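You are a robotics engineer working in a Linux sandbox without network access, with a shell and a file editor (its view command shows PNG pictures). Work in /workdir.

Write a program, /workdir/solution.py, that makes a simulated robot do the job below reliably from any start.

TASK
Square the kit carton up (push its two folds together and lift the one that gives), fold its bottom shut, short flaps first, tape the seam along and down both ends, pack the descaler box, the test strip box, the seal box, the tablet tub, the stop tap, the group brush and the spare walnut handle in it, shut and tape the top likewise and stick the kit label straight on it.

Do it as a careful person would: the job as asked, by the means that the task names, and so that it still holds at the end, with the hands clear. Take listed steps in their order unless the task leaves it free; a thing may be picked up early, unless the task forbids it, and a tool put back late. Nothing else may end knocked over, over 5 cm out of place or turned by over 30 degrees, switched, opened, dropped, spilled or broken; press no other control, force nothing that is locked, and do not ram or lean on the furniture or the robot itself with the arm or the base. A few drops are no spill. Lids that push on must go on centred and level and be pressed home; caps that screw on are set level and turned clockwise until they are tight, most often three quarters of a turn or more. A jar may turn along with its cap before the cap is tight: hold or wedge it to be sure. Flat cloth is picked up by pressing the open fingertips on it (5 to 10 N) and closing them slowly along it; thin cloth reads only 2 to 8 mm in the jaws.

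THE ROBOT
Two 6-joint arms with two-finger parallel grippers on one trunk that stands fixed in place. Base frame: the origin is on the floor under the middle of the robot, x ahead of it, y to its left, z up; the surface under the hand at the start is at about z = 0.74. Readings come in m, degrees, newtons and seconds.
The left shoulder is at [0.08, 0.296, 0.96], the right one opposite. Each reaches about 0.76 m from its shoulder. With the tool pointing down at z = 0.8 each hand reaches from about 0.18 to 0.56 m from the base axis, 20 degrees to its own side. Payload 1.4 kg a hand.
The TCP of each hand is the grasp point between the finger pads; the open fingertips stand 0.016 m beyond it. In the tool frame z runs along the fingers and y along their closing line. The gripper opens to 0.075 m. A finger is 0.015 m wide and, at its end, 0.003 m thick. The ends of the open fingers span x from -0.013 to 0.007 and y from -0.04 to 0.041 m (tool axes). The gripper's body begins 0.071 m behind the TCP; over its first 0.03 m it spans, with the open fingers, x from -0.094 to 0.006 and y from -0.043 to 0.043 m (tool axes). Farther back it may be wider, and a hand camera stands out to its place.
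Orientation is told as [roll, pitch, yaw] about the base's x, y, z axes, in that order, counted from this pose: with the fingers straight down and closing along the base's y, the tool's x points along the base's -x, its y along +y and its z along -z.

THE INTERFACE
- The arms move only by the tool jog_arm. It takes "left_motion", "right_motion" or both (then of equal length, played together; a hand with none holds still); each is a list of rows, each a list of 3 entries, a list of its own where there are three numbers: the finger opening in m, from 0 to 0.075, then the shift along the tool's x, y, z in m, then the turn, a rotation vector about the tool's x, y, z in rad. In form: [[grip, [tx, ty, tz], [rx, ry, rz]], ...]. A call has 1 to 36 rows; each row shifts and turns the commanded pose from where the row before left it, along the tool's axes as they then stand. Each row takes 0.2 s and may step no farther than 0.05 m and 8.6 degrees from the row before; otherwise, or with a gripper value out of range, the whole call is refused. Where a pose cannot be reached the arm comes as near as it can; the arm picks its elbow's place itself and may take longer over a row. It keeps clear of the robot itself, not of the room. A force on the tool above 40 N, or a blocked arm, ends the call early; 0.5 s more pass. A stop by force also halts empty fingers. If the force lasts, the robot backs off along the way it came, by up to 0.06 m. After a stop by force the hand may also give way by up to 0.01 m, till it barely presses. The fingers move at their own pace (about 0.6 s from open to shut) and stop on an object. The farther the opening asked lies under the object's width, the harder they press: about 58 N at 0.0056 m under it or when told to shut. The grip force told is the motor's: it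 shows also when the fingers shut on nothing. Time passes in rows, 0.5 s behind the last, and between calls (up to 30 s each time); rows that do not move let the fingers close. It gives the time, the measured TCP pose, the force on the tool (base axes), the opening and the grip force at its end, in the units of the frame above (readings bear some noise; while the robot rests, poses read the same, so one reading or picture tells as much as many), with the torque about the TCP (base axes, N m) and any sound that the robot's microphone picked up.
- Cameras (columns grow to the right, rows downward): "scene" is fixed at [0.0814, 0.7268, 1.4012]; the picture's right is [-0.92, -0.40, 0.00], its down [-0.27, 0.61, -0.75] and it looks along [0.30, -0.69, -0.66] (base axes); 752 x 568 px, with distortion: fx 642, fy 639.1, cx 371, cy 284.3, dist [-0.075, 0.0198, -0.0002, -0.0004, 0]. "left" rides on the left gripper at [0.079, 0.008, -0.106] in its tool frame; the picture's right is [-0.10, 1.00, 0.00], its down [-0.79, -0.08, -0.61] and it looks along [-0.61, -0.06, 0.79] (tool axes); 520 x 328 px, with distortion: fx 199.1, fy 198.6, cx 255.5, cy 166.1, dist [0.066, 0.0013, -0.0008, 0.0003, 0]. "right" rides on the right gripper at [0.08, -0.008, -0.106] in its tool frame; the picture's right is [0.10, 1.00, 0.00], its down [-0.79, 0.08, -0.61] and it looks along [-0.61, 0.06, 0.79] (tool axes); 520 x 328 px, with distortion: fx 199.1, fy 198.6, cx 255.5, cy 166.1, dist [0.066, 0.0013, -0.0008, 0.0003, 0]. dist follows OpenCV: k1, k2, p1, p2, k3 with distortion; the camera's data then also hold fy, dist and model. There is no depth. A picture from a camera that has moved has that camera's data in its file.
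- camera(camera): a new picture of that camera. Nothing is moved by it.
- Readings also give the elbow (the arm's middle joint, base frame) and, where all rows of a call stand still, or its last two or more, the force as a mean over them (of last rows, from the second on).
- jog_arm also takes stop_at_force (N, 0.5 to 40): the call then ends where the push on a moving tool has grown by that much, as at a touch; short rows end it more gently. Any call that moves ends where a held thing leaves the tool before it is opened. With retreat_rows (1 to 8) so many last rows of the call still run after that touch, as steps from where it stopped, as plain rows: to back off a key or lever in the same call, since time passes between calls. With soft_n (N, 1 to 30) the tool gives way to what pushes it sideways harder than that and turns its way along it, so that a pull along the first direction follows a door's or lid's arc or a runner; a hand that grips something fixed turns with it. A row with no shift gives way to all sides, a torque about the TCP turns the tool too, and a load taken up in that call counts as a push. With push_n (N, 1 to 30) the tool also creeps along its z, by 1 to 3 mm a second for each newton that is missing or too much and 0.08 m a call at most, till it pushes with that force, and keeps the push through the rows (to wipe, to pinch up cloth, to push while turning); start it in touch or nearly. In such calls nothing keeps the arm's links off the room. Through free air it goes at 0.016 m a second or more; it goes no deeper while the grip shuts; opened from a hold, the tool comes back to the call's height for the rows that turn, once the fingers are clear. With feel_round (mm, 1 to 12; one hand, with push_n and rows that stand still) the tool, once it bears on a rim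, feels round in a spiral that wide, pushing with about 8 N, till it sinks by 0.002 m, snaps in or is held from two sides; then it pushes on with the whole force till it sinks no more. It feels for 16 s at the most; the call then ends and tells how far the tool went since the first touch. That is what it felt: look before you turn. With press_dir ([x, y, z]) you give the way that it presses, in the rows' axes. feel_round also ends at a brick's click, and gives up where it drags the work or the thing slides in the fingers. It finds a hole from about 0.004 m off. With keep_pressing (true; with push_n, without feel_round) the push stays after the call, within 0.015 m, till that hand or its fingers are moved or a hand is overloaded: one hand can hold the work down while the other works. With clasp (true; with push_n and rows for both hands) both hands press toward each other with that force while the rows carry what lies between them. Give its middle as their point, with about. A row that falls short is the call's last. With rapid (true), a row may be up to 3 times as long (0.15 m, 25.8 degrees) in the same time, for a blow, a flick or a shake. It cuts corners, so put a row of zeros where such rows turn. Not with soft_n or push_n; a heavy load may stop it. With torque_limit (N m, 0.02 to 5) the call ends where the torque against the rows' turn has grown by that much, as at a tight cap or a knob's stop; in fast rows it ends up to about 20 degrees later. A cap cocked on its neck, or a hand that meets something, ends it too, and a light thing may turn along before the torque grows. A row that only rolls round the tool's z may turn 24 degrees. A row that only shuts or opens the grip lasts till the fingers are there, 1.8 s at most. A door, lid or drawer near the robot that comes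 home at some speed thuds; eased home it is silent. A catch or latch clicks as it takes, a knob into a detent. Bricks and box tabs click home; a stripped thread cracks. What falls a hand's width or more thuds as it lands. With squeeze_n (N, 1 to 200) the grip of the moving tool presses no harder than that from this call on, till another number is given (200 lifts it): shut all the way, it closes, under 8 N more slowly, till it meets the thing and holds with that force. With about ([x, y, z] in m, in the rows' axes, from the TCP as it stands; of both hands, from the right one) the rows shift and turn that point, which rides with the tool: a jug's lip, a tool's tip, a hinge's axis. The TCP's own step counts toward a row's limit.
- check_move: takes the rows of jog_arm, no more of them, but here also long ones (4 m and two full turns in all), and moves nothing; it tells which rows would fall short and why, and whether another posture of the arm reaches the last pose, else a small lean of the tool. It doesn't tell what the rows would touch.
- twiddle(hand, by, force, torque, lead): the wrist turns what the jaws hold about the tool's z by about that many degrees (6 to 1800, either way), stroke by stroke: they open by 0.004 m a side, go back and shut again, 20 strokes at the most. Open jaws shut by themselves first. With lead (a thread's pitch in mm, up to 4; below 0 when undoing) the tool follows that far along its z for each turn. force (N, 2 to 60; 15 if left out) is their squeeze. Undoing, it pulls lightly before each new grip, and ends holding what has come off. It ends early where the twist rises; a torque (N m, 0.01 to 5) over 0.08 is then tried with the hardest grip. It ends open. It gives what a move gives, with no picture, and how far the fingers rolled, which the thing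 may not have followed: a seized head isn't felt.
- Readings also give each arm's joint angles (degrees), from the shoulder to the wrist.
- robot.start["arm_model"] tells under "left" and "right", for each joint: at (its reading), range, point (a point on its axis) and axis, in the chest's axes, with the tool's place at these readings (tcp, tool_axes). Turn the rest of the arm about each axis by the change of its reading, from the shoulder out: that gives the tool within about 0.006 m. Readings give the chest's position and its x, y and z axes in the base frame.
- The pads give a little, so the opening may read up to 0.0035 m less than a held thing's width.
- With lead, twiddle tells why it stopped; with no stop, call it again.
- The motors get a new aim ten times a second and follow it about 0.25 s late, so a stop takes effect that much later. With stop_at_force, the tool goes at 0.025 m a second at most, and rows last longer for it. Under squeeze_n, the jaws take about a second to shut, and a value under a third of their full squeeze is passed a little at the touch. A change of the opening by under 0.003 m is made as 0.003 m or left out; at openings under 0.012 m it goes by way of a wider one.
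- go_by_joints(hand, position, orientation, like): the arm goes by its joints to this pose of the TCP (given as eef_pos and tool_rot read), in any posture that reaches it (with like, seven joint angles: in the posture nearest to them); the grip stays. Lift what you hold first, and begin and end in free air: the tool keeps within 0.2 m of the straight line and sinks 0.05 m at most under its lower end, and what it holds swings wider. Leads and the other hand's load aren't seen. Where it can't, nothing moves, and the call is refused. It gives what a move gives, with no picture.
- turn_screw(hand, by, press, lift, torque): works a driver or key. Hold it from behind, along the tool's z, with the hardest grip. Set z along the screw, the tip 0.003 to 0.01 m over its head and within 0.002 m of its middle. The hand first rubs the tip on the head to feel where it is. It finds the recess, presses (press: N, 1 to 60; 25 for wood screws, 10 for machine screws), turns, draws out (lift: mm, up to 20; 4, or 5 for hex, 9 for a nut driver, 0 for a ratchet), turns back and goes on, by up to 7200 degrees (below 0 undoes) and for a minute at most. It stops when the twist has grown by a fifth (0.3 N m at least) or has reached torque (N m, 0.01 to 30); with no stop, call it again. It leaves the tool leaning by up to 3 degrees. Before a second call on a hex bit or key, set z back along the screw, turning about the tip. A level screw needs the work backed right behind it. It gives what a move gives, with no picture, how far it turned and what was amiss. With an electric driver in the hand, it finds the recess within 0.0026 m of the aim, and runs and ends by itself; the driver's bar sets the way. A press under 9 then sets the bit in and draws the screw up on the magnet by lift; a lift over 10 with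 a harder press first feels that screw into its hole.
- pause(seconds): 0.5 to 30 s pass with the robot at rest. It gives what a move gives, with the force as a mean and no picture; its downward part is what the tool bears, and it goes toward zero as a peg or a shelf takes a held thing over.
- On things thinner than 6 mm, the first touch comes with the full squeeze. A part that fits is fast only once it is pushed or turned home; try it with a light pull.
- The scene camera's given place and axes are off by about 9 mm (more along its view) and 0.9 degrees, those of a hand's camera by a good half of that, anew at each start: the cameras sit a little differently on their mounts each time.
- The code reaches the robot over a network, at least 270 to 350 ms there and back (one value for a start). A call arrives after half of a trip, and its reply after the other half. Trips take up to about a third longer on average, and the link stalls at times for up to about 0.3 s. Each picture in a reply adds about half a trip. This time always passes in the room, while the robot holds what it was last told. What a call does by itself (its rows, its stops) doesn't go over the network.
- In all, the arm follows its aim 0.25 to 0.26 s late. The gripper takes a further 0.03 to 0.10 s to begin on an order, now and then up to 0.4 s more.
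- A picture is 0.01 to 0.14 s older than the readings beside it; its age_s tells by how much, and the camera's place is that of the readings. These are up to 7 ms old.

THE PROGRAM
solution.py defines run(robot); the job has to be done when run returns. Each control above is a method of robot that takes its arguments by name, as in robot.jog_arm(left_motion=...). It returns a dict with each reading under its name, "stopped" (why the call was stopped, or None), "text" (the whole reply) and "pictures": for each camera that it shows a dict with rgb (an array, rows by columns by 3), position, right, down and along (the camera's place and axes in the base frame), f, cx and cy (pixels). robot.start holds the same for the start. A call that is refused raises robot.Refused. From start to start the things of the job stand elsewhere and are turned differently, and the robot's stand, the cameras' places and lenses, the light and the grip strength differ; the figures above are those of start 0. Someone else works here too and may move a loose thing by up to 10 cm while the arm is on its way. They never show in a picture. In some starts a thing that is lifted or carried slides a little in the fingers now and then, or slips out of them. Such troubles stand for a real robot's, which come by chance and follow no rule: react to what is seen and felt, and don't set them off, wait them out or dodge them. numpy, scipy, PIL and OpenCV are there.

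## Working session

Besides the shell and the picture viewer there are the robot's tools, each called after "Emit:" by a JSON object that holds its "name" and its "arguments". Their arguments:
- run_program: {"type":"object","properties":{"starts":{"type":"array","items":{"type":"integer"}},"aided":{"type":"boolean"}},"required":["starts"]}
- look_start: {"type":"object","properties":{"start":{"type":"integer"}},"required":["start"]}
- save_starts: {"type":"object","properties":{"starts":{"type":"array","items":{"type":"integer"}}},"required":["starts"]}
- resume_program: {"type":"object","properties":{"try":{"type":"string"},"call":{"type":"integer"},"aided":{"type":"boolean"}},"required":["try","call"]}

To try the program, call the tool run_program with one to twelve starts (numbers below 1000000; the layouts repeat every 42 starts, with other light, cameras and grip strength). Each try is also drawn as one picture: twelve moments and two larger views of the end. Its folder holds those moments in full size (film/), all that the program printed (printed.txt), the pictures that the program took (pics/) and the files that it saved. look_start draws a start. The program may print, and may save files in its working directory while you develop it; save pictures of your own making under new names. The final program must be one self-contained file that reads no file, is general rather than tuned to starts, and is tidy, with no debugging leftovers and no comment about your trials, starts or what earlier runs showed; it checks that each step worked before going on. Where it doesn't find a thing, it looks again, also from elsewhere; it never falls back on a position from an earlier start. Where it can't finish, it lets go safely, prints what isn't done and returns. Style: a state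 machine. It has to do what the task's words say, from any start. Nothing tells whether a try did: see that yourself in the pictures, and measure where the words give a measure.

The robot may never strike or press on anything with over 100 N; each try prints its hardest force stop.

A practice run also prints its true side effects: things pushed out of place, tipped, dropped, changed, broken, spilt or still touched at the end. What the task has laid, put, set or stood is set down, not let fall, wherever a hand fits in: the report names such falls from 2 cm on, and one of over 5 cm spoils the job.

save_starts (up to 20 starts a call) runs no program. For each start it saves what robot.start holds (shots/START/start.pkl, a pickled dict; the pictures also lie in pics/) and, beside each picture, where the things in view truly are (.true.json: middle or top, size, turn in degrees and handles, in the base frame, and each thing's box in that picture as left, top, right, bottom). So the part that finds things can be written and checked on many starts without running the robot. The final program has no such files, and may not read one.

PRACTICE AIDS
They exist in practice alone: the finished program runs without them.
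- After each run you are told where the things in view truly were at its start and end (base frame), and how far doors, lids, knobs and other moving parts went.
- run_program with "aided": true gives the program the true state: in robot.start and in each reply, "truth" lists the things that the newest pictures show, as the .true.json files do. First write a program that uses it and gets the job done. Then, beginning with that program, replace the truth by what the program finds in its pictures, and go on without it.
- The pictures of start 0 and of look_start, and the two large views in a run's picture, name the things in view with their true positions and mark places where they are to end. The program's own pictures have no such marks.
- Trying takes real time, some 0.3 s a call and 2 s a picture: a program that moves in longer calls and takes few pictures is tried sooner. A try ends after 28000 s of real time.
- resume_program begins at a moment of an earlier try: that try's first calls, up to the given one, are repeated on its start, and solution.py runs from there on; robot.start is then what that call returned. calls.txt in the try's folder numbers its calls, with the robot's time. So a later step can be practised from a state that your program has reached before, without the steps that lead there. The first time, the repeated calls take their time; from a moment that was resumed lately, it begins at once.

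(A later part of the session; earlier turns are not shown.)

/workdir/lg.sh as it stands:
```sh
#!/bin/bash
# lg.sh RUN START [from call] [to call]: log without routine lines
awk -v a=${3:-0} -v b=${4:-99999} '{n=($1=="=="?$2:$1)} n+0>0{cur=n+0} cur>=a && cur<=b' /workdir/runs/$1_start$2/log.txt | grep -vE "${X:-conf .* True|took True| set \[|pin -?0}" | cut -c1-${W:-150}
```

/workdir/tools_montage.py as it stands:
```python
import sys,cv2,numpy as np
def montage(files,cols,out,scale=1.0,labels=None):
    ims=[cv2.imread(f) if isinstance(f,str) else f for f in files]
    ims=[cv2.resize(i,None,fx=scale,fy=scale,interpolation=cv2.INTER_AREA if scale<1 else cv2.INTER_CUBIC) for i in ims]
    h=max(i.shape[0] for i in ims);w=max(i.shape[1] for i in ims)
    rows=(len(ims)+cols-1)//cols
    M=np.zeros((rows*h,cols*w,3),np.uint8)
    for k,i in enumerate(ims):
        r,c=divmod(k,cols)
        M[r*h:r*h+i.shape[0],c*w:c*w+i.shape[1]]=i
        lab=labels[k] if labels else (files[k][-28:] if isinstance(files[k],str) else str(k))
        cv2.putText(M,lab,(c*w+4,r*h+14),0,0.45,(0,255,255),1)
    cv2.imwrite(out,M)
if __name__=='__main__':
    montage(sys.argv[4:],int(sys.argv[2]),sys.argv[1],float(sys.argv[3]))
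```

```bash
cd /workdir && cat src/dev.py; cat exp/g6.py; cat lib.py | head -80
```

```text
import builtins, sys, pickle, os, traceback, time
_log = open("log.txt", "w", buffering=1)
def print(*a, **k):
    builtins.print(*a, **k, file=_log)
np.set_printoptions(suppress=True,linewidth=200,precision=4)
def start_no(): return int(os.path.basename(os.getcwd()).split('start')[-1].split('_')[0])
TRUTH={};FRESH=set();NCALL=[0]
def show(rig,tag="",*hands):
    s=f"{NCALL[0]} {rig.reply['time_s']:.0f}s {tag}"
    for h in hands:
        P=h.pose;s+=f" | {h.name[0]} {P.p.round(3)} off{((P.p-h.aim.p)*1000).round(0).astype(int)} {angle_between(P.R,h.aim.R):.0f}d g{h.gap*1000:.0f}"
    print(s,rig.heard.strip(),parts());rig.heard=""
def theta():
    w=[TRUTH[n]['now'] if 'back' not in n else 180-TRUTH[n]['now'] for n in FRESH if n.endswith(' wall')]
    return w[0] if w else None
def parts():
    T=TRUTH;s=""
    if 'kit carton' in FRESH: t=T['kit carton'];s+=f"y{t['yaw']:.0f} t{t['tilt']:.0f} "
    if theta() is not None: s+=f"th={theta():.0f} "
    for n in sorted(FRESH):
        if 'flap' in n and abs(T[n]['now'])>=2: s+="".join(w[0] for w in n.split()[2:4])+f"={T[n]['now']:.0f} "
    return s
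_rec=open("rec.pkl","wb");_take=Rig.take
def _dtake(self,reply):
    NCALL[0]+=1
    if 'truth' in reply: FRESH.clear();FRESH.update(t['name'] for t in reply['truth']);TRUTH.update({t['name']:t for t in reply['truth']})
    if 'out of reach' in reply['text']: print('!!',[l[:150] for l in reply['text'].split('\n') if 'out of reach' in l])
    r=_take(self,reply)
    pickle.dump(dict(n=NCALL[0],state={h.name:(h.pose.p,h.pose.R,h.aim.p,h.aim.R,h.torque) for h in self.hands.values()},**{k:v for k,v in reply.items() if k not in('pictures','text')}),_rec);_rec.flush()
    return r
Rig.take=_dtake
_play=Rig.play
def _dplay(self,paths,**o):
    for h,P in paths.items():
        k=[h.arm.reach(p) for p in P];i=int(np.argmin(k))
        if k[i]<-4: print('!! reach',NCALL[0],h.name,i,len(P),round(k[i],1),P[i].p.round(3),None if k[i]==-50 else h.arm.inverse(P[i]).round())
    return _play(self,paths,**o)
Rig.play=_dplay
def dump_pictures(pics,name):
    pickle.dump([dict(p.__dict__) for p in pics],open(name,'wb'))
import types as _t
_M=sys.modules['sol']=_t.ModuleType('sol')
for _n,_c in list(globals().items()):
    if isinstance(_c,type) and _c.__module__==__name__: _c.__module__='sol';setattr(_M,_n,_c)
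TN={'tape gun':'blue tape gun','label':'kit label'}
def thing_err(t):
    g=TRUTH.get(TN.get(t.name,t.name))
    if not g or t.at is None: return '?'
    e=(t.at-vec(*(g.get('handles') or [g['centre']])[0]))[:2]*1000
    return f"{e[0]:.0f},{e[1]:.0f},{wrap(t.yaw-g['yaw'],180)*(len(t.yaws)>1):.0f}"+(f" TILT{g['tilt']}" if g['tilt']>8 else '')
def carton_err(c):
    W=np.array([p[0] for p in c.panels()[::3]]);E=[]
    for n in ('kit carton','kit carton left wall','kit carton right wall','kit carton back wall'):
        if n in FRESH: d=W-TRUTH[n]['centre'];E.append(d[norm(d).argmin()]*1000)
    return f"{I(c.at[:2])} y{c.yaw:.0f} s{c.skew:.0f} f{c.folds[0]:.0f}/{c.folds[2]:.0f} err {np.mean(E,0).round().astype(int)} max {norm(E).max():.0f}" if E else f'{c.values} ?'
def _wrap(cls,name,after):
    f=getattr(cls,name)
    def g(self,*a,**k):
        r=f(self,*a,**k);after(self,r,*a,**k);return r
    g.__name__=name;setattr(cls,name,g)
_fitted=Carton.fitted;LASTFIT=[[],0]
def _dfit(self,pictures):
    r=_fitted(self,pictures);LASTFIT[0]=pictures;r[0].__dict__['q']=r[1].agreement;return r
Carton.fitted=_dfit
_see=Watcher.see_carton
def _dsee(self):
    ex=[self.carton,*self.or_else];D=lambda c:{k:v for k,v in c.__dict__.items() if k!='q'}
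    try: return _see(self)
    finally:
        print(f"{NCALL[0]} SEE q{self.carton.__dict__.get('q',0):.2f} n{len(LASTFIT[0])}",carton_err(self.carton),parts())
        pickle.dump(dict(pics=[dict(p.__dict__) for p in LASTFIT[0]],expected=[D(c) for c in ex],got=D(self.carton),truth={n:TRUTH[n] for n in FRESH}),open(f'see_{NCALL[0]}.pkl','wb'))
Watcher.see_carton=_dsee
FITS=[Fit(0)]
_wrap(Thing,'fit',lambda s,r,*a:FITS.append(r))
def lastq():
    f=max(FITS,key=lambda f:f.agreement*min(f.views,1));FITS[:]=[Fit(0)];return f'q{f.agreement:.2f} v{f.views:.1f}'
def _spot(self,r,t,pics,*a):
    q=lastq()
    if len(pics)<=10 or not r:
        print(f"{NCALL[0]} spot {t.name[-10:]} {r} {q} {thing_err(t)}")
        if len(pics)<=10: pickle.dump(dict(pics=[dict(p.__dict__) for p in pics],name=t.name,truth={n:TRUTH[n] for n in FRESH}),open(f'spot_{NCALL[0]}.pkl','wb'))
_wrap(Watcher,'spot',_spot)
_wrap(Carrier,'take_up',lambda s,r,h,t,g:print(f"{NCALL[0]} took {r} {h.name[0]} z{g.pose.R[:,2].round(1)} tw{g.twist:.0f} gap{h.gap*1000:.0f}"))
_sd=Carrier.set_down
def _dsd(self,h,*a):
    t=h.holds[0];_sd(self,h,*a);print(f"{NCALL[0]} set {t.at[:2].round(2)} {thing_err(t)}",self.heard.strip());self.heard=''
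Carrier.set_down=_dsd
for _n in 'slide break_open push_square roll steer fold_short crease_short bend_long press_long'.split():
    _wrap(Folder,_n,lambda s,r,*a,_n=_n,**k:show(s,_n))
def snapshot(job,state):
    d={k:v for k,v in job.__dict__.items() if k not in('robot','reply','step')}
    pickle.dump((d,state,NCALL[0],dict(TRUTH)),open(f'state_{NCALL[0]}_{state}.pkl','wb'))
def drive(robot,stop=None,resume=None,first=None,limit=150,troubles=7):
    job=Job(robot);state=job.survey
    if resume:
        if isinstance(resume,dict): resume=resume[start_no()]
        import glob
        d,name,NCALL[0],T=pickle.load(open(sorted(glob.glob('/workdir/runs/%s_start%d/state_%d_*.pkl'%(resume[0],start_no(),resume[1])),key=os.path.getmtime)[-1],'rb'));TRUTH.update(T)
        for new,old in zip([job.gun,job.label,job.leaflet]+job.items,[d['gun'],d['label'],d['leaflet']]+d['items']):
            old.__dict__.update({k:v for k,v in new.__dict__.items() if k not in('at','yaw')})
        d.pop('troubles',0);d.pop('fit',0);d.pop('tape_votes',0)
        if 'or_else' not in d: d.pop('to_do')
        job.__dict__.update(d);state=getattr(job,first or (resume[2] if len(resume)>2 else name))
        for h in job.hands.values(): h.__dict__.setdefault('unsure',False)
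    count=[0,0]
    def step(state):
        print(f"== {NCALL[0]} {job.reply['time_s']:.0f}s {state.__name__}");snapshot(job,state.__name__)
        count[0]+=1;count[1]+=state.__name__=='recover'
        if state.__name__==stop or count[0]>limit or count[1]>troubles: return None
        def traced():
            try: return state()
            except (Trouble,robot.Refused): raise
            except Exception: print(traceback.format_exc()[-700:]);raise
        traced.__name__=state.__name__
        was=job.interrupted;nxt=Job.step(job,traced)
        if state==job.recover: job.interrupted=was
        if state.__name__=='survey' and job.bench: print('edges',job.edges,'bench',job.bench.values[:3],carton_err(job.carton),[thing_err(t) for t in job.standing_about()])
        return nxt
    job.step=step
    if not job.work(state): print('GIVE UP');job.work(job.give_up)
    print('to do',job.to_do)
    return job
_wrap(Folder,'pin_down',lambda s,r,o,h:print(f'{NCALL[0]} pin {o:.3f} h{r*1000:.1f} off',((s.left.pose.p-s.left.aim.p)*1000).round().astype(int)))


def true_roller(rig):
    g=TRUTH.get('blue tape gun')
    if 'blue tape gun' not in FRESH or not g.get('handles'): return None
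    G=rig.right.pose.R@rig.right.holds[1].pose.R.T;hp=vec(*g['handles'][0]);a=unit(G@vec(0.0937,0.0177,0));b=unit(vec(*g['centre'])-hp)
    return hp+Rot.from_rotvec(np.cross(a,b)).as_matrix()@G@(ROLLER*[1,1,0])
I=lambda v:' '.join(f'{x*1000:.0f}' for x in v)
_slog=open('stroke.txt','w',buffering=1)
def _stroke(s,r,along,up,pitch,push=0,down=0,pressing=None):
    print=lambda *a:builtins.print(*a,file=_slog)
    t=true_roller(s.rig);t='' if t is None else 'true '+I(seam_axes(s.carton)@(t-s.carton.top))
    w=TRUTH.get('kit carton') if 'kit carton' in FRESH else None
    c=I(seam_axes(s.carton)@(vec(*w['centre'])-s.carton.panels()[0][0])) if w and norm(vec(*w['centre'])-s.carton.panels()[0][0])<.08 else I(seam_axes(s.carton)@(vec(*w['centre'])-s.carton.panels()[6][0])) if w else ''
    print(NCALL[0],f"[{I((along,up))}] a{pitch:.0f} H{push:.0f} V{down:.0f} at {I(r)} {t} g{s.rig.right.gap*1000:.0f} C {c}",s.rig.reply.get('heard') or '')
_wrap(Stroke,'to',_stroke)
def look_ends(job):
    if "DRY" in globals(): return
    c=job.carton
    for h in job.hands.values():
        if h.holds: continue
        P=[view_of(c.top-h.arm.side*0.1*c.along-0.02*Z,d,c.yaw+(0 if h.name=='left' else 180)+a,e,dip=26) for d in(.2,.16) for a in(0,-20,20,-40,40) for e in(40,50,30,60)]
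        p,_=job.easiest(range(len(P)),lambda k:{h:[P[k]]},lambda k:k/2000,gap=OPEN);job.swing(h,P[p].opened(OPEN));job.pause(.5)
        cv2.imwrite(f'end_{NCALL[0]}_{h.name}.png',job.picture(h).rgb[::-1,::-1,::-1]);job.park(h)

def _confirm(t,r,p):
    print(f"{NCALL[0]} conf {t.name[-10:]} {r} {lastq()} {thing_err(t)}")
    if not r: pickle.dump(dict(pics=[dict(q.__dict__) for q in p],name=t.name,at=(t.at,t.yaw),truth={n:TRUTH[n] for n in FRESH}),open(f'conf_{NCALL[0]}.pkl','wb'))
_wrap(Thing,'confirm',_confirm)
_li=Packer.lower_in
def _dli(s,way):
    t,g=s.left.holds;_li(s,way);c=s.carton;A=np.array([c.along,c.across,Z]);T=TRUTH.get(t.name)
    print(NCALL[0],'inside',t.name[-10:],(I(A@(vec(*T['centre'])-c.at)),round(wrap(T['yaw']-c.yaw,180)),T['tilt']) if t.name in FRESH else '?',s.heard.strip());s.heard=''
Packer.lower_in=_dli
_lg=Carrier.let_go
def _dlg(s,h,gap):
    if h.holds and norm(h.pose.p-h.aim.p)>0.006: show(s,'let go',h)
    _lg(s,h,gap)
Carrier.let_go=_dlg
def _label(s,tag):
    g=TRUTH.get('kit label');c=s.carton
    if g: print(NCALL[0],tag,I(np.array([c.along,c.across,Z])@(vec(*g['centre'])-c.top)),g['yaw'],g['foot_top_z'],parts()[:12])
for _n in 'peel_label lay_label wipe_label'.split(): _wrap(Labeller,_n,lambda s,r,*a,_n=_n:_label(s,_n))
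_wrap(Labeller,'label_on_top',lambda s,r,p:print(NCALL[0],'label seen',r and (I(np.array([s.carton.along,s.carton.across])@(r[0]-s.carton.top)),round(r[1],1))))
VOTES=[];_ts=tape_shows
def tape_shows(pictures,*a):
    r=_ts(pictures,*a);VOTES.append(r);LASTFIT[0]=pictures;return r
def _th(s,r,p):
    print(NCALL[0],'tape',r,[''.join('.T'[int(v)] for v in V) for V in VOTES[-3:]],parts());P=LASTFIT[0]
    pickle.dump(dict(pics=[dict(p.__dict__) for p in P],expected=[],got=s.carton.__dict__,truth={n:TRUTH[n] for n in FRESH}),open(f'tape_{NCALL[0]}.pkl','wb'))
    cv2.imwrite(f'end_{NCALL[0]}.png',np.hstack([p.rgb[::-1,::-1,::-1] for p in P[-2:]]))
if 'DRY' not in globals(): _wrap(Taper,'tape_holds',_th)
def run(robot):
    job=drive(robot,resume={0:('081',314),2:('081',289),9:('081',331)},stop='take_gun',troubles=2,limit=10)
import pickle,sys,time,json,glob,os
for _f in open('/workdir/src/ORDER').read().split(): exec(open(f'/workdir/src/{_f}').read())
np.set_printoptions(suppress=True,linewidth=200,precision=3)
def load_pics(f):
    out=[]
    for d in pickle.load(open(f,'rb')):
        p=Picture.__new__(Picture);p.__dict__.update(d);out.append(p)
    return out
def recs(run):
    f=open(run+'/rec.pkl','rb');o=[]
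    while 1:
        try:o.append(pickle.load(f))
        except EOFError:return o
def truths(run,upto=10**9):
    T={}
    for r in recs(run):
        if r['n']<=upto: T.update({t['name']:t for t in r.get('truth',[])})
    return T
def save(name,im): cv2.imwrite(f'/workdir/tmp/{name}.png',np.ascontiguousarray(im[...,::-1]).astype(np.uint8))
def old_survey(s):
    run=f'/workdir/runs/069_start{s}';Rr=[r for r in recs(run)];P=[]
    for d in pickle.load(open(run+'/survey.pkl','rb')):
        shot=dict(rgb=d['rgb'],f=d['focus'][0],fy=d['focus'][1],cx=d['centre'][0],cy=d['centre'][1],dist=d['dist'],position=d['place'],right=d['axes'][:,0],down=d['axes'][:,1],along=d['axes'][:,2])
        H={h:Hand(h,Rr[1]) for h in HANDS};h=None
        if d['name']!='scene':
            h=H[d['name']];R=d['axes']@d['mount'][1].T;h.reading=Pose(d['place']-R@d['mount'][0],R);h.q=d['q']
        p=Picture(shot,h)
        for o in H.values():
            if o is not h:
                if o.name=='left' or h is None or True: m,r=o.balls(o.arm.solve(Pose(vec(0.27,0.42*o.arm.side,0.99),DOWN)));p.hide(m[0],r)
        P.append(p)
    for n in('scene','left','right'):
        t=table_tone([p for p in P if p.name==n])
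        for p in P:
            if p.name==n: classify(p,t)
    return P,truths(run,101)
COL=np.array([(120,200,160),(0,100,0),(0,60,255),(255,255,0),(255,120,0),(170,130,80),(150,150,0),(255,170,120),(255,0,0),(110,40,20),(0,0,0),(255,255,255),(160,160,160),(90,0,90)],np.uint8)
class _R: pass
def fake(s,cls=None):
    """a job that knows layout s from truth"""
    sys.path.insert(0,'/workdir');from lay import things
    r=_R();r.start=pickle.load(open(f'/workdir/shots/{s}/start.pkl','rb'));J=(cls or Folder)(r);T=things(s)
    c=T['kit carton'];J.carton=Carton(on_table(c['centre']),c['yaw'])
    for t,n in [(J.gun,'blue tape gun'),(J.label,'kit label'),(J.leaflet,'leaflet')]+[(t,t.name) for t in J.items]:
        if n in T: t.at=on_table(T[n].get('handles',[T[n]['centre']])[0]);t.yaw=T[n]['yaw']
    nx={1:.23,2:.23,6:.28,8:.135,14:.23,16:.145}.get(s,.2);J.edges=(vec(nx,-.72),vec(nx+.68,.54))
    return J
def fake2(s):
    J=fake(s,Job);c=J.carton
    if J.gun.at is None: J.gun.at=on_table((J.label.at[0]-0.3,min(c.at[1]-0.43,-0.42)));J.gun.yaw=0
    nx=J.edges[0][0] if s in(1,2,6,8,14,16) else min(J.label.at[0]-0.41,0.28);J.edges=(vec(nx,-.75),vec(nx+.68,.54))
    if J.leaflet.at is None: J.leaflet.at=on_table((nx+.6,.06));J.leaflet.yaw=-90
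    return J
def draw(J,zones=()):
    im=np.full((270,420,3),255,np.uint8);px=lambda P:np.int32(np.c_[180-P[:,1]*300,280-P[:,0]*300])
    hull=lambda b:cv2.convexHull(px(rim(b)))
    cv2.rectangle(im,*px(np.array(J.edges)).tolist(),(200,240,220),-1)
    cv2.fillPoly(im,[hull(J.carton.block())],(210,170,120))
    for z in zones: cv2.polylines(im,[hull(z)],True,(150,150,150))
    for t,col in zip(J.items+[J.label,J.gun,J.leaflet],[(0,130,0),(255,120,0),(220,220,0),(0,80,255),(255,0,0),(0,0,0),(130,50,30),(180,180,180),(60,120,200),(220,220,220)]):
        if t.at is not None: cv2.fillPoly(im,[hull(t.block())],col)
    return im
def load_see(f):
    d=pickle.load(open(f,'rb'));P=[]
    for q in d['pics']:
        p=Picture.__new__(Picture);p.__dict__.update(q);P.append(p)
    d['pics']=P
    if 'got' in d: d['got']=Carton(**d['got']);d['expected']=[Carton(**e) for e in d['expected']]
    return d
def overlay(p,parts,col=(255,0,0),im=None,z=2):
    if im is None:
        im=cv2.resize(p.rgb,None,fx=z,fy=z,interpolation=cv2.INTER_CUBIC);h=cv2.resize(p.hidden,None,fx=z,fy=z,interpolation=cv2.INTER_NEAREST);im[h>0]//=2
    for part in parts: cv2.polylines(im,[cv2.convexHull(np.int32(((p.project(part)[0]+.5)*z-.5)*16))],True,col,1,cv2.LINE_AA,4)
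    return im
def cerr(c,T):
    W=np.array([p[0] for p in c.panels()[::3]]);E=[]
    for n in ('kit carton','kit carton left wall','kit carton right wall','kit carton back wall'):
        if n in T: d=W-T[n]['centre'];E.append(d[norm(d).argmin()]*1000)
    return np.array(E)
def load_state(f):
```

```bash
cd /workdir && for s in 4 5 7 8 10 11 44 45; do echo "[$s]"; grep -E "^[0-9]+ tape " runs/085_start$s/log.txt | cut -c1-170; done
```

```text
[4]
514 tape False ['TTTTTTTTTTTTTTTTTTTTTTT', 'TTTT', '...T'] y-33 t90 th=89 bb=90 fb=90 lb=90 rb=90 
582 tape False ['TTTTTTTTTTTTT.TTTTTTTTT', 'TTTT', 'TTTT'] y-82 t90 th=89 bb=90 fb=90 lb=90 rb=90 
[5]
538 tape True ['TTTTTTTTTTTTTTTTTTTTTTT', 'TTTT', 'TTTT'] y-35 t90 th=88 bb=90 fb=90 lb=90 rb=90 
953 tape False ['.TTTTTTTTTTTTTTTTTTTTTT', '....', 'TTTT'] y-47 t90 th=88 bt=90 ft=90 lt=90 rb=90 rt=90 
1079 tape False ['TTTTTTTTTTTTTTTTTTTTTTT', '....', 'TTTT'] y-47 t90 th=88 bb=90 bt=90 ft=90 lt=90 rt=90 
[7]
511 tape False ['TTTTTTTTTTTTTTTTTTTTTTT', 'TTTT', 'TT.T'] y-35 t90 th=89 bb=90 fb=90 lb=90 rb=90 
605 tape False ['TTTTTTTTTTTTTTTTTTTTTTT', 'TTTT', 'TTT.'] y-35 t90 th=89 bb=90 fb=90 lb=90 rb=90 
704 tape True ['TTTTTTTTTTTTTTTTTTTTTTT', 'TTTT', 'TTTT'] y-35 t90 th=89 bb=90 fb=90 lb=90 rb=90 
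1127 tape False ['.....TTTTTTTTTTTTTTTTTT', '....', 'TTTT'] y-48 t90 th=89 bt=90 ft=90 lt=90 rt=90 
1244 tape False ['.....TTTTTTTTTTTTTTTTTT', '....', 'TTTT'] y-47 t90 th=89 bt=90 ft=90 lt=90 rt=90 
1361 tape False ['.....TTTTTTTTTTTTTTTTTT', '....', 'TTTT'] y-47 t90 th=89 bt=90 ft=90 lt=90 rt=90 
1475 tape False ['.....TTTTTTTTTTTTTTTTTT', '....', 'TTTT'] y-45 t90 th=89 bt=90 ft=90 lt=90 rt=90 
[8]
685 tape False ['TTTTTTTTTTTTTTTTTTTTTTT', 'TTTT', 'T..T'] y-33 t90 th=88 bb=90 fb=90 lb=92 rb=91 
785 tape False ['TTTTTTTTTTTTTTTTTTTTTTT', 'TTTT', 'T..T'] y-33 t90 th=88 bb=90 fb=90 lb=92 rb=91 
883 tape False ['TTTTTTTTTTTTTTTTTTTTTTT', 'TTTT', 'T...'] y-33 t90 th=88 bb=90 fb=90 lb=92 rb=91 
984 tape False ['TTTTTTTTTTTTTTTTTTTTTTT', 'TTTT', 'T...'] y-33 t90 th=88 bb=90 fb=90 lb=91 rb=91 
1082 tape False ['TTTTTTTTTTTTTTTTTTTTTTT', 'TTTT', 'T..T'] y-34 t90 th=88 bb=90 fb=90 lb=91 rb=91 
1169 tape True ['TTTTTTTTTTTTTTTTTTTTTTT', 'TTTT', 'TTTT'] y-18 t90 th=88 bb=90 lb=91 rb=91 
[10]
607 tape True ['TTTTTTTTTTTTTTTTTTTTTTT', 'TTTT', 'TTTT'] y-34 t90 th=90 bb=90 fb=90 lb=90 rb=90 
1029 tape False ['TTTTTTTTTTTTTTTTTTTTTTT', '....', 'TTTT'] y-47 t90 th=89 bt=90 ft=90 lt=90 rb=90 rt=90 
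1148 tape False ['TTTTTTTTTTTTTTTTTTTTTTT', '....', 'TTTT'] y-47 t90 th=89 bt=90 ft=90 lt=90 rb=90 rt=90 
[11]
619 tape False ['TTTTTTTTTTTTTTTTTTTTTTT', 'TTTT', '...T'] y-31 t90 th=89 bb=90 fb=90 lb=90 rb=90 
716 tape False ['TTTTTTTTTTTTTTTTTTTTTTT', 'TTTT', 'T...'] y-30 t90 th=89 bb=90 fb=90 lb=90 rb=90 
817 tape False ['TTTTTTTTTTTTTTTTTTTTTTT', 'TTTT', '..TT'] y-29 t90 th=89 bb=90 fb=90 lb=90 rb=90 
902 tape True ['TTTTTTTTTTTTTTTTTTTTTTT', 'TTTT', 'TTTT'] y-18 t90 th=89 fb=90 lb=90 rb=90 
[44]
512 tape True ['TTTTTTTTTTTTTTTTTTTTTTT', 'TTTT', 'TTTT'] y-33 t90 th=89 bb=90 fb=90 lb=90 rb=90 
[45]
614 tape True ['TTTTTTTTTTTTTTTTTTTTTTT', 'TTTT', 'TTTT'] y-36 t90 th=88 bb=90 fb=90 lb=92 rb=91 
1046 tape False ['...TTTTTTTTTTTTTTTTTTTT', '....', 'TTTT'] y-48 t90 th=88 bt=90 ft=90 lt=90 rt=90 
1155 tape False ['...TTTTTTTTTTTTTTTTTTTT', '....', 'TTTT'] y-48 t90 th=88 bt=90 ft=90 lt=90 rt=90 
1270 tape False ['...TTTTTTTTTTTTTTTTTTTT', '....', 'TTTT'] y-46 t90 th=88 bt=90 ft=90 lt=90 rt=90 
1379 tape False ['...TTTTTTTTTTTTTTTTTTTT', '....', 'TTTT'] y-46 t90 th=88 bt=90 ft=90 lt=90 rt=90 
```

```bash
cd /workdir && python3 tools_montage.py tmp/e.png 2 0.9 runs/085_start4/end_514.png runs/085_start7/end_511.png runs/085_start8/end_685.png runs/085_start11/end_619.png runs/085_start5/end_953.png runs/085_start10/end_1029.png runs/085_start7/end_1127.png runs/085_start45/end_1046.png
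```

```text
(no output)
```

View /workdir/tmp/e.png

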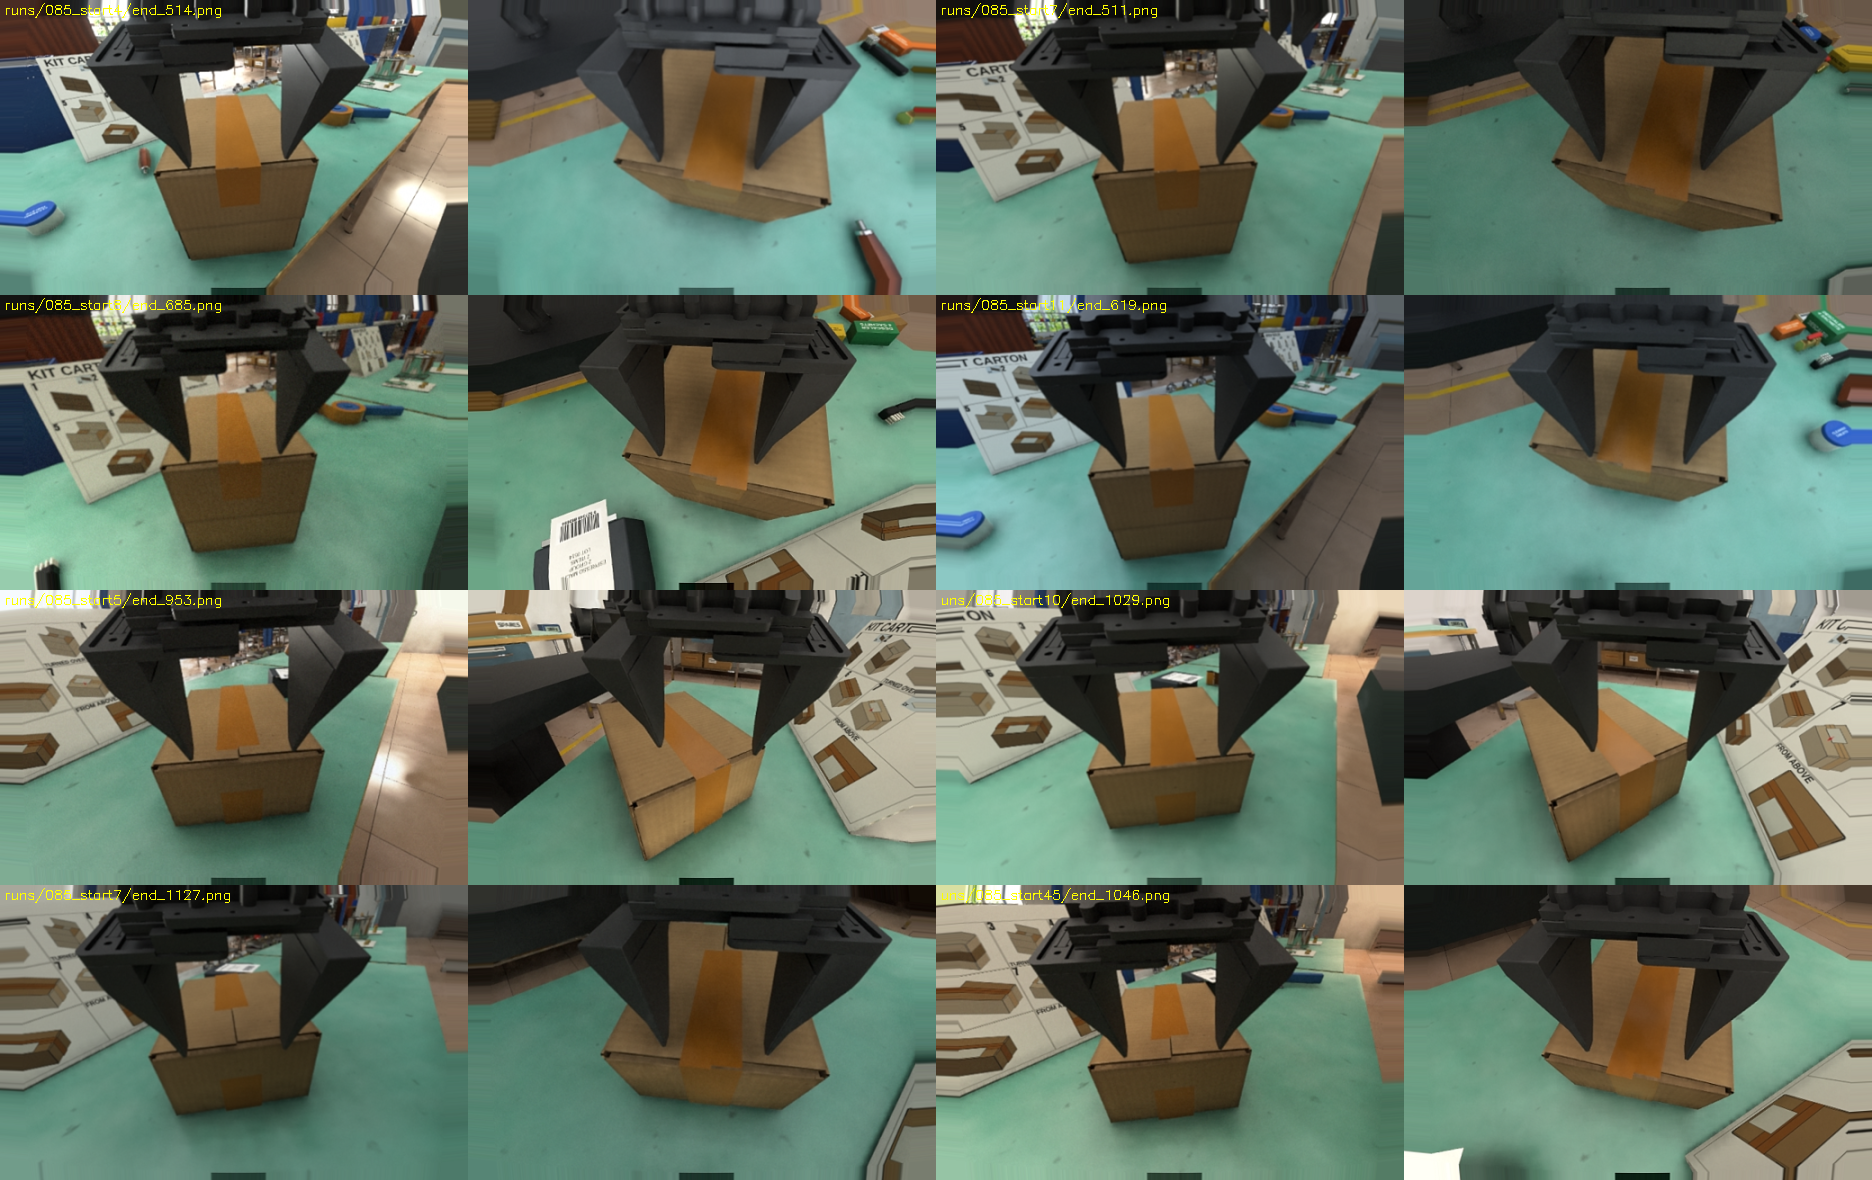

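```bash
cd /workdir && awk '$1>=875 && $1<=922' runs/085_start5/stroke.txt | cut -c1-110; echo; awk '$1>=1066 && $1<=1094' runs/085_start7/stroke.txt | cut -c1-110; W=170 ./lg.sh 085 7 1000 1113
```

```text
875 [-111 8] a99 H2 V4 at -95 2 15 true -96 5 10 g22 C 2 -1 -1 rip
876 [-111 8] a99 H2 V8 at -97 3 15 true -94 4 11 g22 C 2 -1 -1 
877 [-105 8] a97 H2 V9 at -96 1 15 true -94 4 11 g22 C 2 -1 -1 
878 [-95 8] a94 H2 V10 at -94 1 16 true -94 4 11 g22 C 2 -1 -1 
881 [-78 16] a87 H2 V7 at -82 -1 15 true -82 1 11 g22 C 2 -1 -1 
882 [-60 15] a81 H2 V7 at -66 -2 16 true -65 -0 11 g22 C 2 -1 -1 rip
883 [-43 16] a76 H2 V7 at -45 -3 16 true -46 0 10 g22 C 2 -1 -1 rip
884 [-26 16] a70 H2 V7 at -27 -2 17 true -26 0 11 g22 C 2 -1 -1 rip
885 [-9 17] a65 H2 V7 at -9 -2 17 true -11 -0 11 g22 C 2 -1 -1 rip
886 [9 17] a60 H2 V7 at 8 -3 17 true 6 0 10 g22 C 2 -1 -1 rip
887 [26 17] a54 H2 V7 at 25 -2 17 true 23 1 10 g22 C 2 -1 -1 rip
888 [43 17] a49 H2 V7 at 43 -2 17 true 40 -1 10 g22 C 2 -1 -1 
889 [60 17] a43 H2 V7 at 61 -2 17 true 58 1 10 g22 C 2 -1 -1 rip
890 [78 17] a38 H2 V7 at 76 -1 16 true 73 1 9 g22 C 2 -1 -1 rip
891 [95 16] a34 H2 V7 at 94 -1 16 true 89 -0 10 g22 C 2 -1 -1 rip
892 [101 16] a34 H2 V7 at 100 0 15 true 95 1 10 g22 C 2 -1 -1 
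893 [107 15] a34 H2 V7 at 107 -1 16 true 102 -1 10 g22 C 2 -1 -1 
895 [107 16] a32 H2 V1 at 110 1 14 true 103 3 12 g22 C 2 -1 -1 
896 [111 16] a32 H2 V1 at 110 1 14 true 103 3 12 g22 C 2 -1 -1 
897 [114 16] a32 H2 V1 at 111 6 14 true 104 6 12 g22 C 2 -1 -1 
898 [118 16] a32 H2 V1 at 110 9 14 true 105 9 11 g22 C 2 -1 -1 
899 [122 16] a32 H2 V1 at 112 11 14 true 104 2 11 g22 C 2 -1 -1 
900 [126 16] a32 H2 V1 at 112 11 14 true 104 2 11 g22 C 2 -1 -1 
901 [129 16] a32 H2 V1 at 112 10 14 true 105 -1 12 g22 C 2 -1 -1 
902 [133 16] a32 H2 V1 at 112 10 14 true 105 -1 12 g22 C 2 -1 -1 
903 [137 16] a32 H2 V1 at 112 10 14 true 105 -1 12 g22 C 2 -1 -1 
904 [141 16] a32 H2 V1 at 112 10 14 true 105 -1 12 g22 C 2 -1 -1 
905 [144 16] a32 H2 V1 at 112 10 14 true 105 -1 12 g22 C 2 -1 -1 
906 [148 16] a32 H2 V1 at 112 10 14 true 104 -0 11 g22 C 2 -1 -1 
907 [152 16] a32 H2 V1 at 112 10 14 true 104 -0 11 g22 C 2 -1 -1 
908 [114 -4] a32 H0 V1 at 113 9 14 true 104 0 11 g22 C 2 -1 -1 
909 [113 -4] a32 H0 V1 at 113 9 14 true 104 0 11 g22 C 2 -1 -1 
910 [113 -4] a32 H-3 V1 at 116 7 13 true 104 0 11 g22 C 2 -1 -1 
911 [116 -4] a32 H-7 V1 at 123 -7 10 true 107 -34 11 g22 C 2 -1 -1 
912 [123 -12] a32 H-7 V2 at 122 -7 11 true 107 -35 11 g22 C 2 -1 -1 
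913 [123 -20] a32 H-7 V2 at 122 -7 11 true 107 -35 11 g22 C 2 -1 -1 
914 [123 -27] a32 H-7 V2 at 122 -8 11 true 107 -35 11 g22 C 2 -1 -1 
915 [123 -35] a32 H-7 V2 at 122 -8 11 true 107 -35 11 g22 C 2 -1 -1 
916 [123 -43] a32 H-7 V2 at 122 -8 11 true 107 -35 11 g22 C 2 -1 -1 
917 [123 -43] a41 H-6 V0 at 122 -7 10 true 107 -35 11 g22 C 2 -1 -1 
918 [125 -43] a49 H-6 V0 at 122 -7 9 true 107 -35 11 g22 C 2 -1 -1 
919 [128 -43] a56 H-6 V0 at 141 -61 -29 true 134 -107 -19 g22 C 2 -1 -1 snap
921 [163 -43] a56 H0 V0 at 235 7 -94 true 240 -49 -92 g22 C 2 -1 -1 

1066 [-25 17] a70 H2 V7 at -29 -1 17 true -30 1 11 g22 C -1 1 -1 rip
1067 [-8 17] a65 H2 V7 at -9 -2 17 true -11 -1 11 g22 C -1 1 -1 rip
1068 [9 17] a60 H2 V7 at 11 0 17 true 7 2 11 g22 C -1 1 -1 rip
1069 [26 17] a54 H2 V7 at 22 -1 16 true 18 1 10 g22 C -1 1 -1 
1070 [44 16] a49 H2 V7 at 37 -0 16 true 31 2 10 g22 C -1 1 -1 rip
1071 [61 16] a43 H2 V7 at 45 7 16 true 38 8 10 g22 C -1 1 -1 
1072 [78 16] a38 H2 V7 at 47 20 19 true 36 8 12 g22 C -1 1 -1 
1073 [95 19] a34 H2 V7 at 52 23 18 true 36 10 13 g22 C -1 1 -1 
1074 [101 18] a34 H2 V7 at 52 23 19 true 39 8 11 g22 C -1 1 -1 
1075 [107 19] a34 H2 V7 at 52 23 19 true 39 8 11 g22 C -1 1 -1 
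1077 [107 19] a32 H2 V1 at 55 22 15 true 37 9 12 g22 C -1 1 -1 
1078 [111 19] a32 H2 V1 at 55 22 15 true 37 9 12 g22 C -1 1 -1 
1079 [114 19] a32 H2 V1 at 55 22 15 true 37 10 13 g22 C -1 1 -1 
1080 [118 19] a32 H2 V1 at 55 22 15 true 37 10 13 g22 C -1 1 -1 
1081 [122 19] a32 H2 V1 at 55 22 15 true 37 10 13 g22 C -1 1 -1 
1082 [126 19] a32 H2 V1 at 55 22 15 true 37 10 13 g22 C -1 1 -1 
1083 [129 19] a32 H2 V1 at 55 22 15 true 37 10 13 g22 C -1 1 -1 
1084 [133 19] a32 H2 V1 at 55 22 15 true 37 10 13 g22 C -1 1 -1 
1085 [137 19] a32 H2 V1 at 55 22 15 true 37 10 13 g22 C -1 1 -1 
1086 [141 19] a32 H2 V1 at 55 22 15 true 37 10 13 g22 C -1 1 -1 
1087 [144 19] a32 H2 V1 at 55 22 15 true 37 10 13 g22 C -1 1 -1 
1088 [148 19] a32 H2 V1 at 55 22 15 true 37 10 13 g22 C -1 1 -1 
1089 [152 19] a32 H2 V1 at 56 22 15 true 37 10 13 g22 C -1 1 -1 
1090 [58 -1] a32 H0 V1 at 57 20 15 true 37 10 13 g22 C -1 1 -1 
1091 [57 -1] a32 H0 V1 at 57 21 15 true 37 10 13 g22 C -1 1 -1 
1092 [57 -1] a32 H-3 V1 at 59 18 14 true 37 10 13 g22 C -1 1 -1 
1093 [59 -1] a32 H-7 V1 at 44 -37 24 true 37 -46 13 g24 C -1 -1 -1 
1004 SEE q0.88 n3 479 -42 y-48 s90 f56/51 err [-2  2  1] max 5 y-48 t90 th=89 bt=46 ft=47 lt=89 rb=90 rt=88 
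== 1004 1767s take_gun
1021 spot tape gun True q0.68 v1.0 2,4,1
1021 took False r z[ 0.1  0.  -1. ] tw0 gap75
== 1021 1795s take_gun
== 1033 1814s tape_seam
!! reach 1061 left 6 18 -50.0 [ 0.487 -0.003  0.894] None
!! ['right hand out of reach, approached as far as the arm can: row 3 (row 3: the arm would meet the other arm; short by 0.011 m and 1.0 degrees)']
!! ['right hand out of reach, approached as far as the arm can: row 1 (row 1: the arm would meet the other arm; short by 0.03 m and 6.0 degrees)']
!! ['right hand out of reach, approached as far as the arm can: row 1 (row 1: the arm would meet the other arm; short by 0.043 m and 8.0 degrees)']
!! reach 1075 left 0 1 -50.0 [0.514 0.021 0.86 ] None
!! ['left hand out of reach, approached as far as the arm can: row 1 (row 1: the arm would meet the other arm; short by 0.024 m and 6.0 degrees)']
!! ['right hand out of reach, approached as far as the arm can: row 1 (row 1: the arm would meet the other arm; short by 0.047 m and 8.0 degrees)']
!! ['right hand out of reach, approached as far as the arm can: row 1 (row 1: the arm would meet the other arm; short by 0.046 m and 8.0 degrees)']
!! ['right hand out of reach, approached as far as the arm can: row 1 (row 1: the arm would meet the other arm; short by 0.037 m and 6.0 degrees)']
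!! ['right hand out of reach, approached as far as the arm can: row 1 (row 1: the arm would meet the other arm; short by 0.038 m and 6.0 degrees)']
!! ['right hand out of reach, approached as far as the arm can: row 1 (row 1: the arm would meet the other arm; short by 0.039 m and 6.0 degrees)']
!! ['right hand out of reach, approached as far as the arm can: row 1 (row 1: the arm would meet the other arm; short by 0.043 m and 6.0 degrees)']
!! ['right hand out of reach, approached as far as the arm can: row 1 (row 1: the arm would meet the other arm; short by 0.041 m and 6.0 degrees)']
!! ['right hand out of reach, approached as far as the arm can: row 1 (row 1: the arm would meet the other arm; short by 0.043 m and 6.0 degrees)']
!! ['right hand out of reach, approached as far as the arm can: row 1 (row 1: the arm would meet the other arm; short by 0.043 m and 6.0 degrees)']
!! ['right hand out of reach, approached as far as the arm can: row 1 (row 1: the arm would meet the other arm; short by 0.042 m and 6.0 degrees)']
!! ['right hand out of reach, approached as far as the arm can: row 1 (row 1: the arm would meet the other arm; short by 0.043 m and 6.0 degrees)']
!! ['right hand out of reach, approached as far as the arm can: row 1 (row 1: the arm would meet the other arm; short by 0.046 m and 6.0 degrees)']
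!! ['right hand out of reach, approached as far as the arm can: row 1 (row 1: the arm would meet the other arm; short by 0.047 m and 6.0 degrees)']
!! ['right hand out of reach, approached as far as the arm can: row 1 (row 1: the arm would meet the other arm; short by 0.042 m and 6.0 degrees)']
!! ['right hand out of reach, approached as far as the arm can: row 1 (row 1: the arm would meet the other arm; short by 0.03 m and 8.0 degrees)']
!! ['right hand out of reach, approached as far as the arm can: row 1 (row 1: the arm would meet the other arm; short by 0.03 m and 8.0 degrees)']
Trouble in tape_seam: the move was stopped: stopped in row 3 (right hand): the arm was blocked; the commanded pose is now the measured one
== 1094 1903s recover
!! reach 1095 left 1 6 -50.0 [0.52  0.045 0.886] None
1105 1928s let go | r [ 0.427 -0.609  0.775] off[17  5 11] 2d g22 rip    snap, rip  rip        rip   rip      rip  rip rip rip rip  rip                             snap y
1113 SEE q0.85 n3 479 -42 y-48 s90 f90/90 err [-2  2  1] max 4 y-48 t90 th=89 bt=90 ft=90 lt=90 rt=90 
== 1113 1940s check_tape
```

```bash
cd /workdir && ls runs/085_start7 | head -100 | tr '\n' ' '; ls runs/085_start7/film; sed -n 80,120p lib.py; cat tr.py
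```

```text
calls.txt conf_1133.pkl conf_1250.pkl conf_1367.pkl conf_1481.pkl end_1127.png end_1244.png end_1361.png end_1475.png end_511.png end_605.png end_704.png film film.png log.txt pics printed.txt rec.pkl see_1004.pkl see_1113.pkl see_1119.pkl see_1230.pkl see_1236.pkl see_1347.pkl see_1353.pkl see_1461.pkl see_1467.pkl see_1493.pkl see_1503.pkl see_1511.pkl see_233.pkl see_249.pkl see_275.pkl see_293.pkl see_306.pkl see_321.pkl see_333.pkl see_352.pkl see_372.pkl see_392.pkl see_414.pkl see_505.pkl see_599.pkl see_698.pkl see_718.pkl see_731.pkl see_744.pkl see_896.pkl see_913.pkl see_926.pkl see_946.pkl see_962.pkl see_983.pkl solution.py spot_1021.pkl spot_1137.pkl spot_1254.pkl spot_1371.pkl spot_1485.pkl spot_183.pkl state_0_survey.pkl state_1004_take_gun.pkl state_101_clear.pkl state_1021_take_gun.pkl state_1033_tape_seam.pkl state_1094_recover.pkl state_1113_check_tape.pkl state_1127_take_gun.pkl state_1137_take_gun.pkl state_1148_tape_seam.pkl state_1211_recover.pkl state_1230_check_tape.pkl state_1244_take_gun.pkl state_1254_take_gun.pkl state_1266_tape_seam.pkl state_1329_recover.pkl state_1347_check_tape.pkl state_1361_take_gun.pkl state_1371_take_gun.pkl state_1382_tape_seam.pkl state_1443_recover.pkl state_1461_check_tape.pkl state_1475_take_gun.pkl state_1485_recover.pkl state_1485_take_gun.pkl state_1493_give_up.pkl state_1495_recover.pkl state_1495_return_gun.pkl state_1503_recover.pkl state_1503_return_gun.pkl state_1511_recover.pkl state_1511_return_gun.pkl state_227_place_flat.pkl state_243_place_flat.pkl state_249_loosen.pkl state_275_square.pkl state_287_place_flat.pkl state_293_stand_up.pkl state_300_place_flat.pkl state_306_fold_short_flaps.pkl 00_0s.png
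01_232s.png
02_596s.png
03_1175s.png
04_1645s.png
05_1795s.png
06_2097s.png
07_2182s.png
08_2357s.png
09_2507s.png
10_2551s.png
11_2579s.png
def load_state(f):
    import types
    M=sys.modules['sol']=types.ModuleType('sol');M.__dict__.update(globals());sys.modules['__main__'].Robot=_R
    d,name,n,T=pickle.load(open(glob.glob('/workdir/runs/'+f)[-1],'rb'));J=Job.__new__(Job);J.__dict__.update(d);return J,T
"""tr.py RUN A B [l|r]: tips, offsets and forces of calls A..B"""
exec(open('/workdir/lib.py').read())
run=glob.glob('/workdir/runs/'+sys.argv[1])[0];a,b=int(sys.argv[2]),int(sys.argv[3]);hs=sys.argv[4] if len(sys.argv)>4 else 'lr'
for r in recs(run):
    if a<=r['n']<=b:
        T={t['name']:t for t in r.get('truth',[])};s=str(r['n'])
        for h in HANDS:
            if h[0] in hs:
                L=r['state'][h];tip=L[0]+0.016*L[1][:,2];atip=L[2]+0.016*L[3][:,2]
                s+=f" {h[0]} {(tip*1000).round().astype(int)} off{((tip-atip)*1000).round().astype(int)} F{np.round(r[h+'_contact_force']).astype(int)} g{r[h+'_finger_gap']*1000:.0f}"
        s+=' '+' '.join(f"{n.split()[2][0]}{np.round(np.array(T[n]['centre'])*1000).astype(int)}" for n in T if n.endswith(' wall') or n=='kit carton ')[:60]
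        s+=' '+str([T[n]['now'] if 'back' not in n else 180-T[n]['now'] for n in T if n.endswith(' wall')][:1])+' '+str(r.get('heard') or '')
        print(' '.join(s.split()))
```

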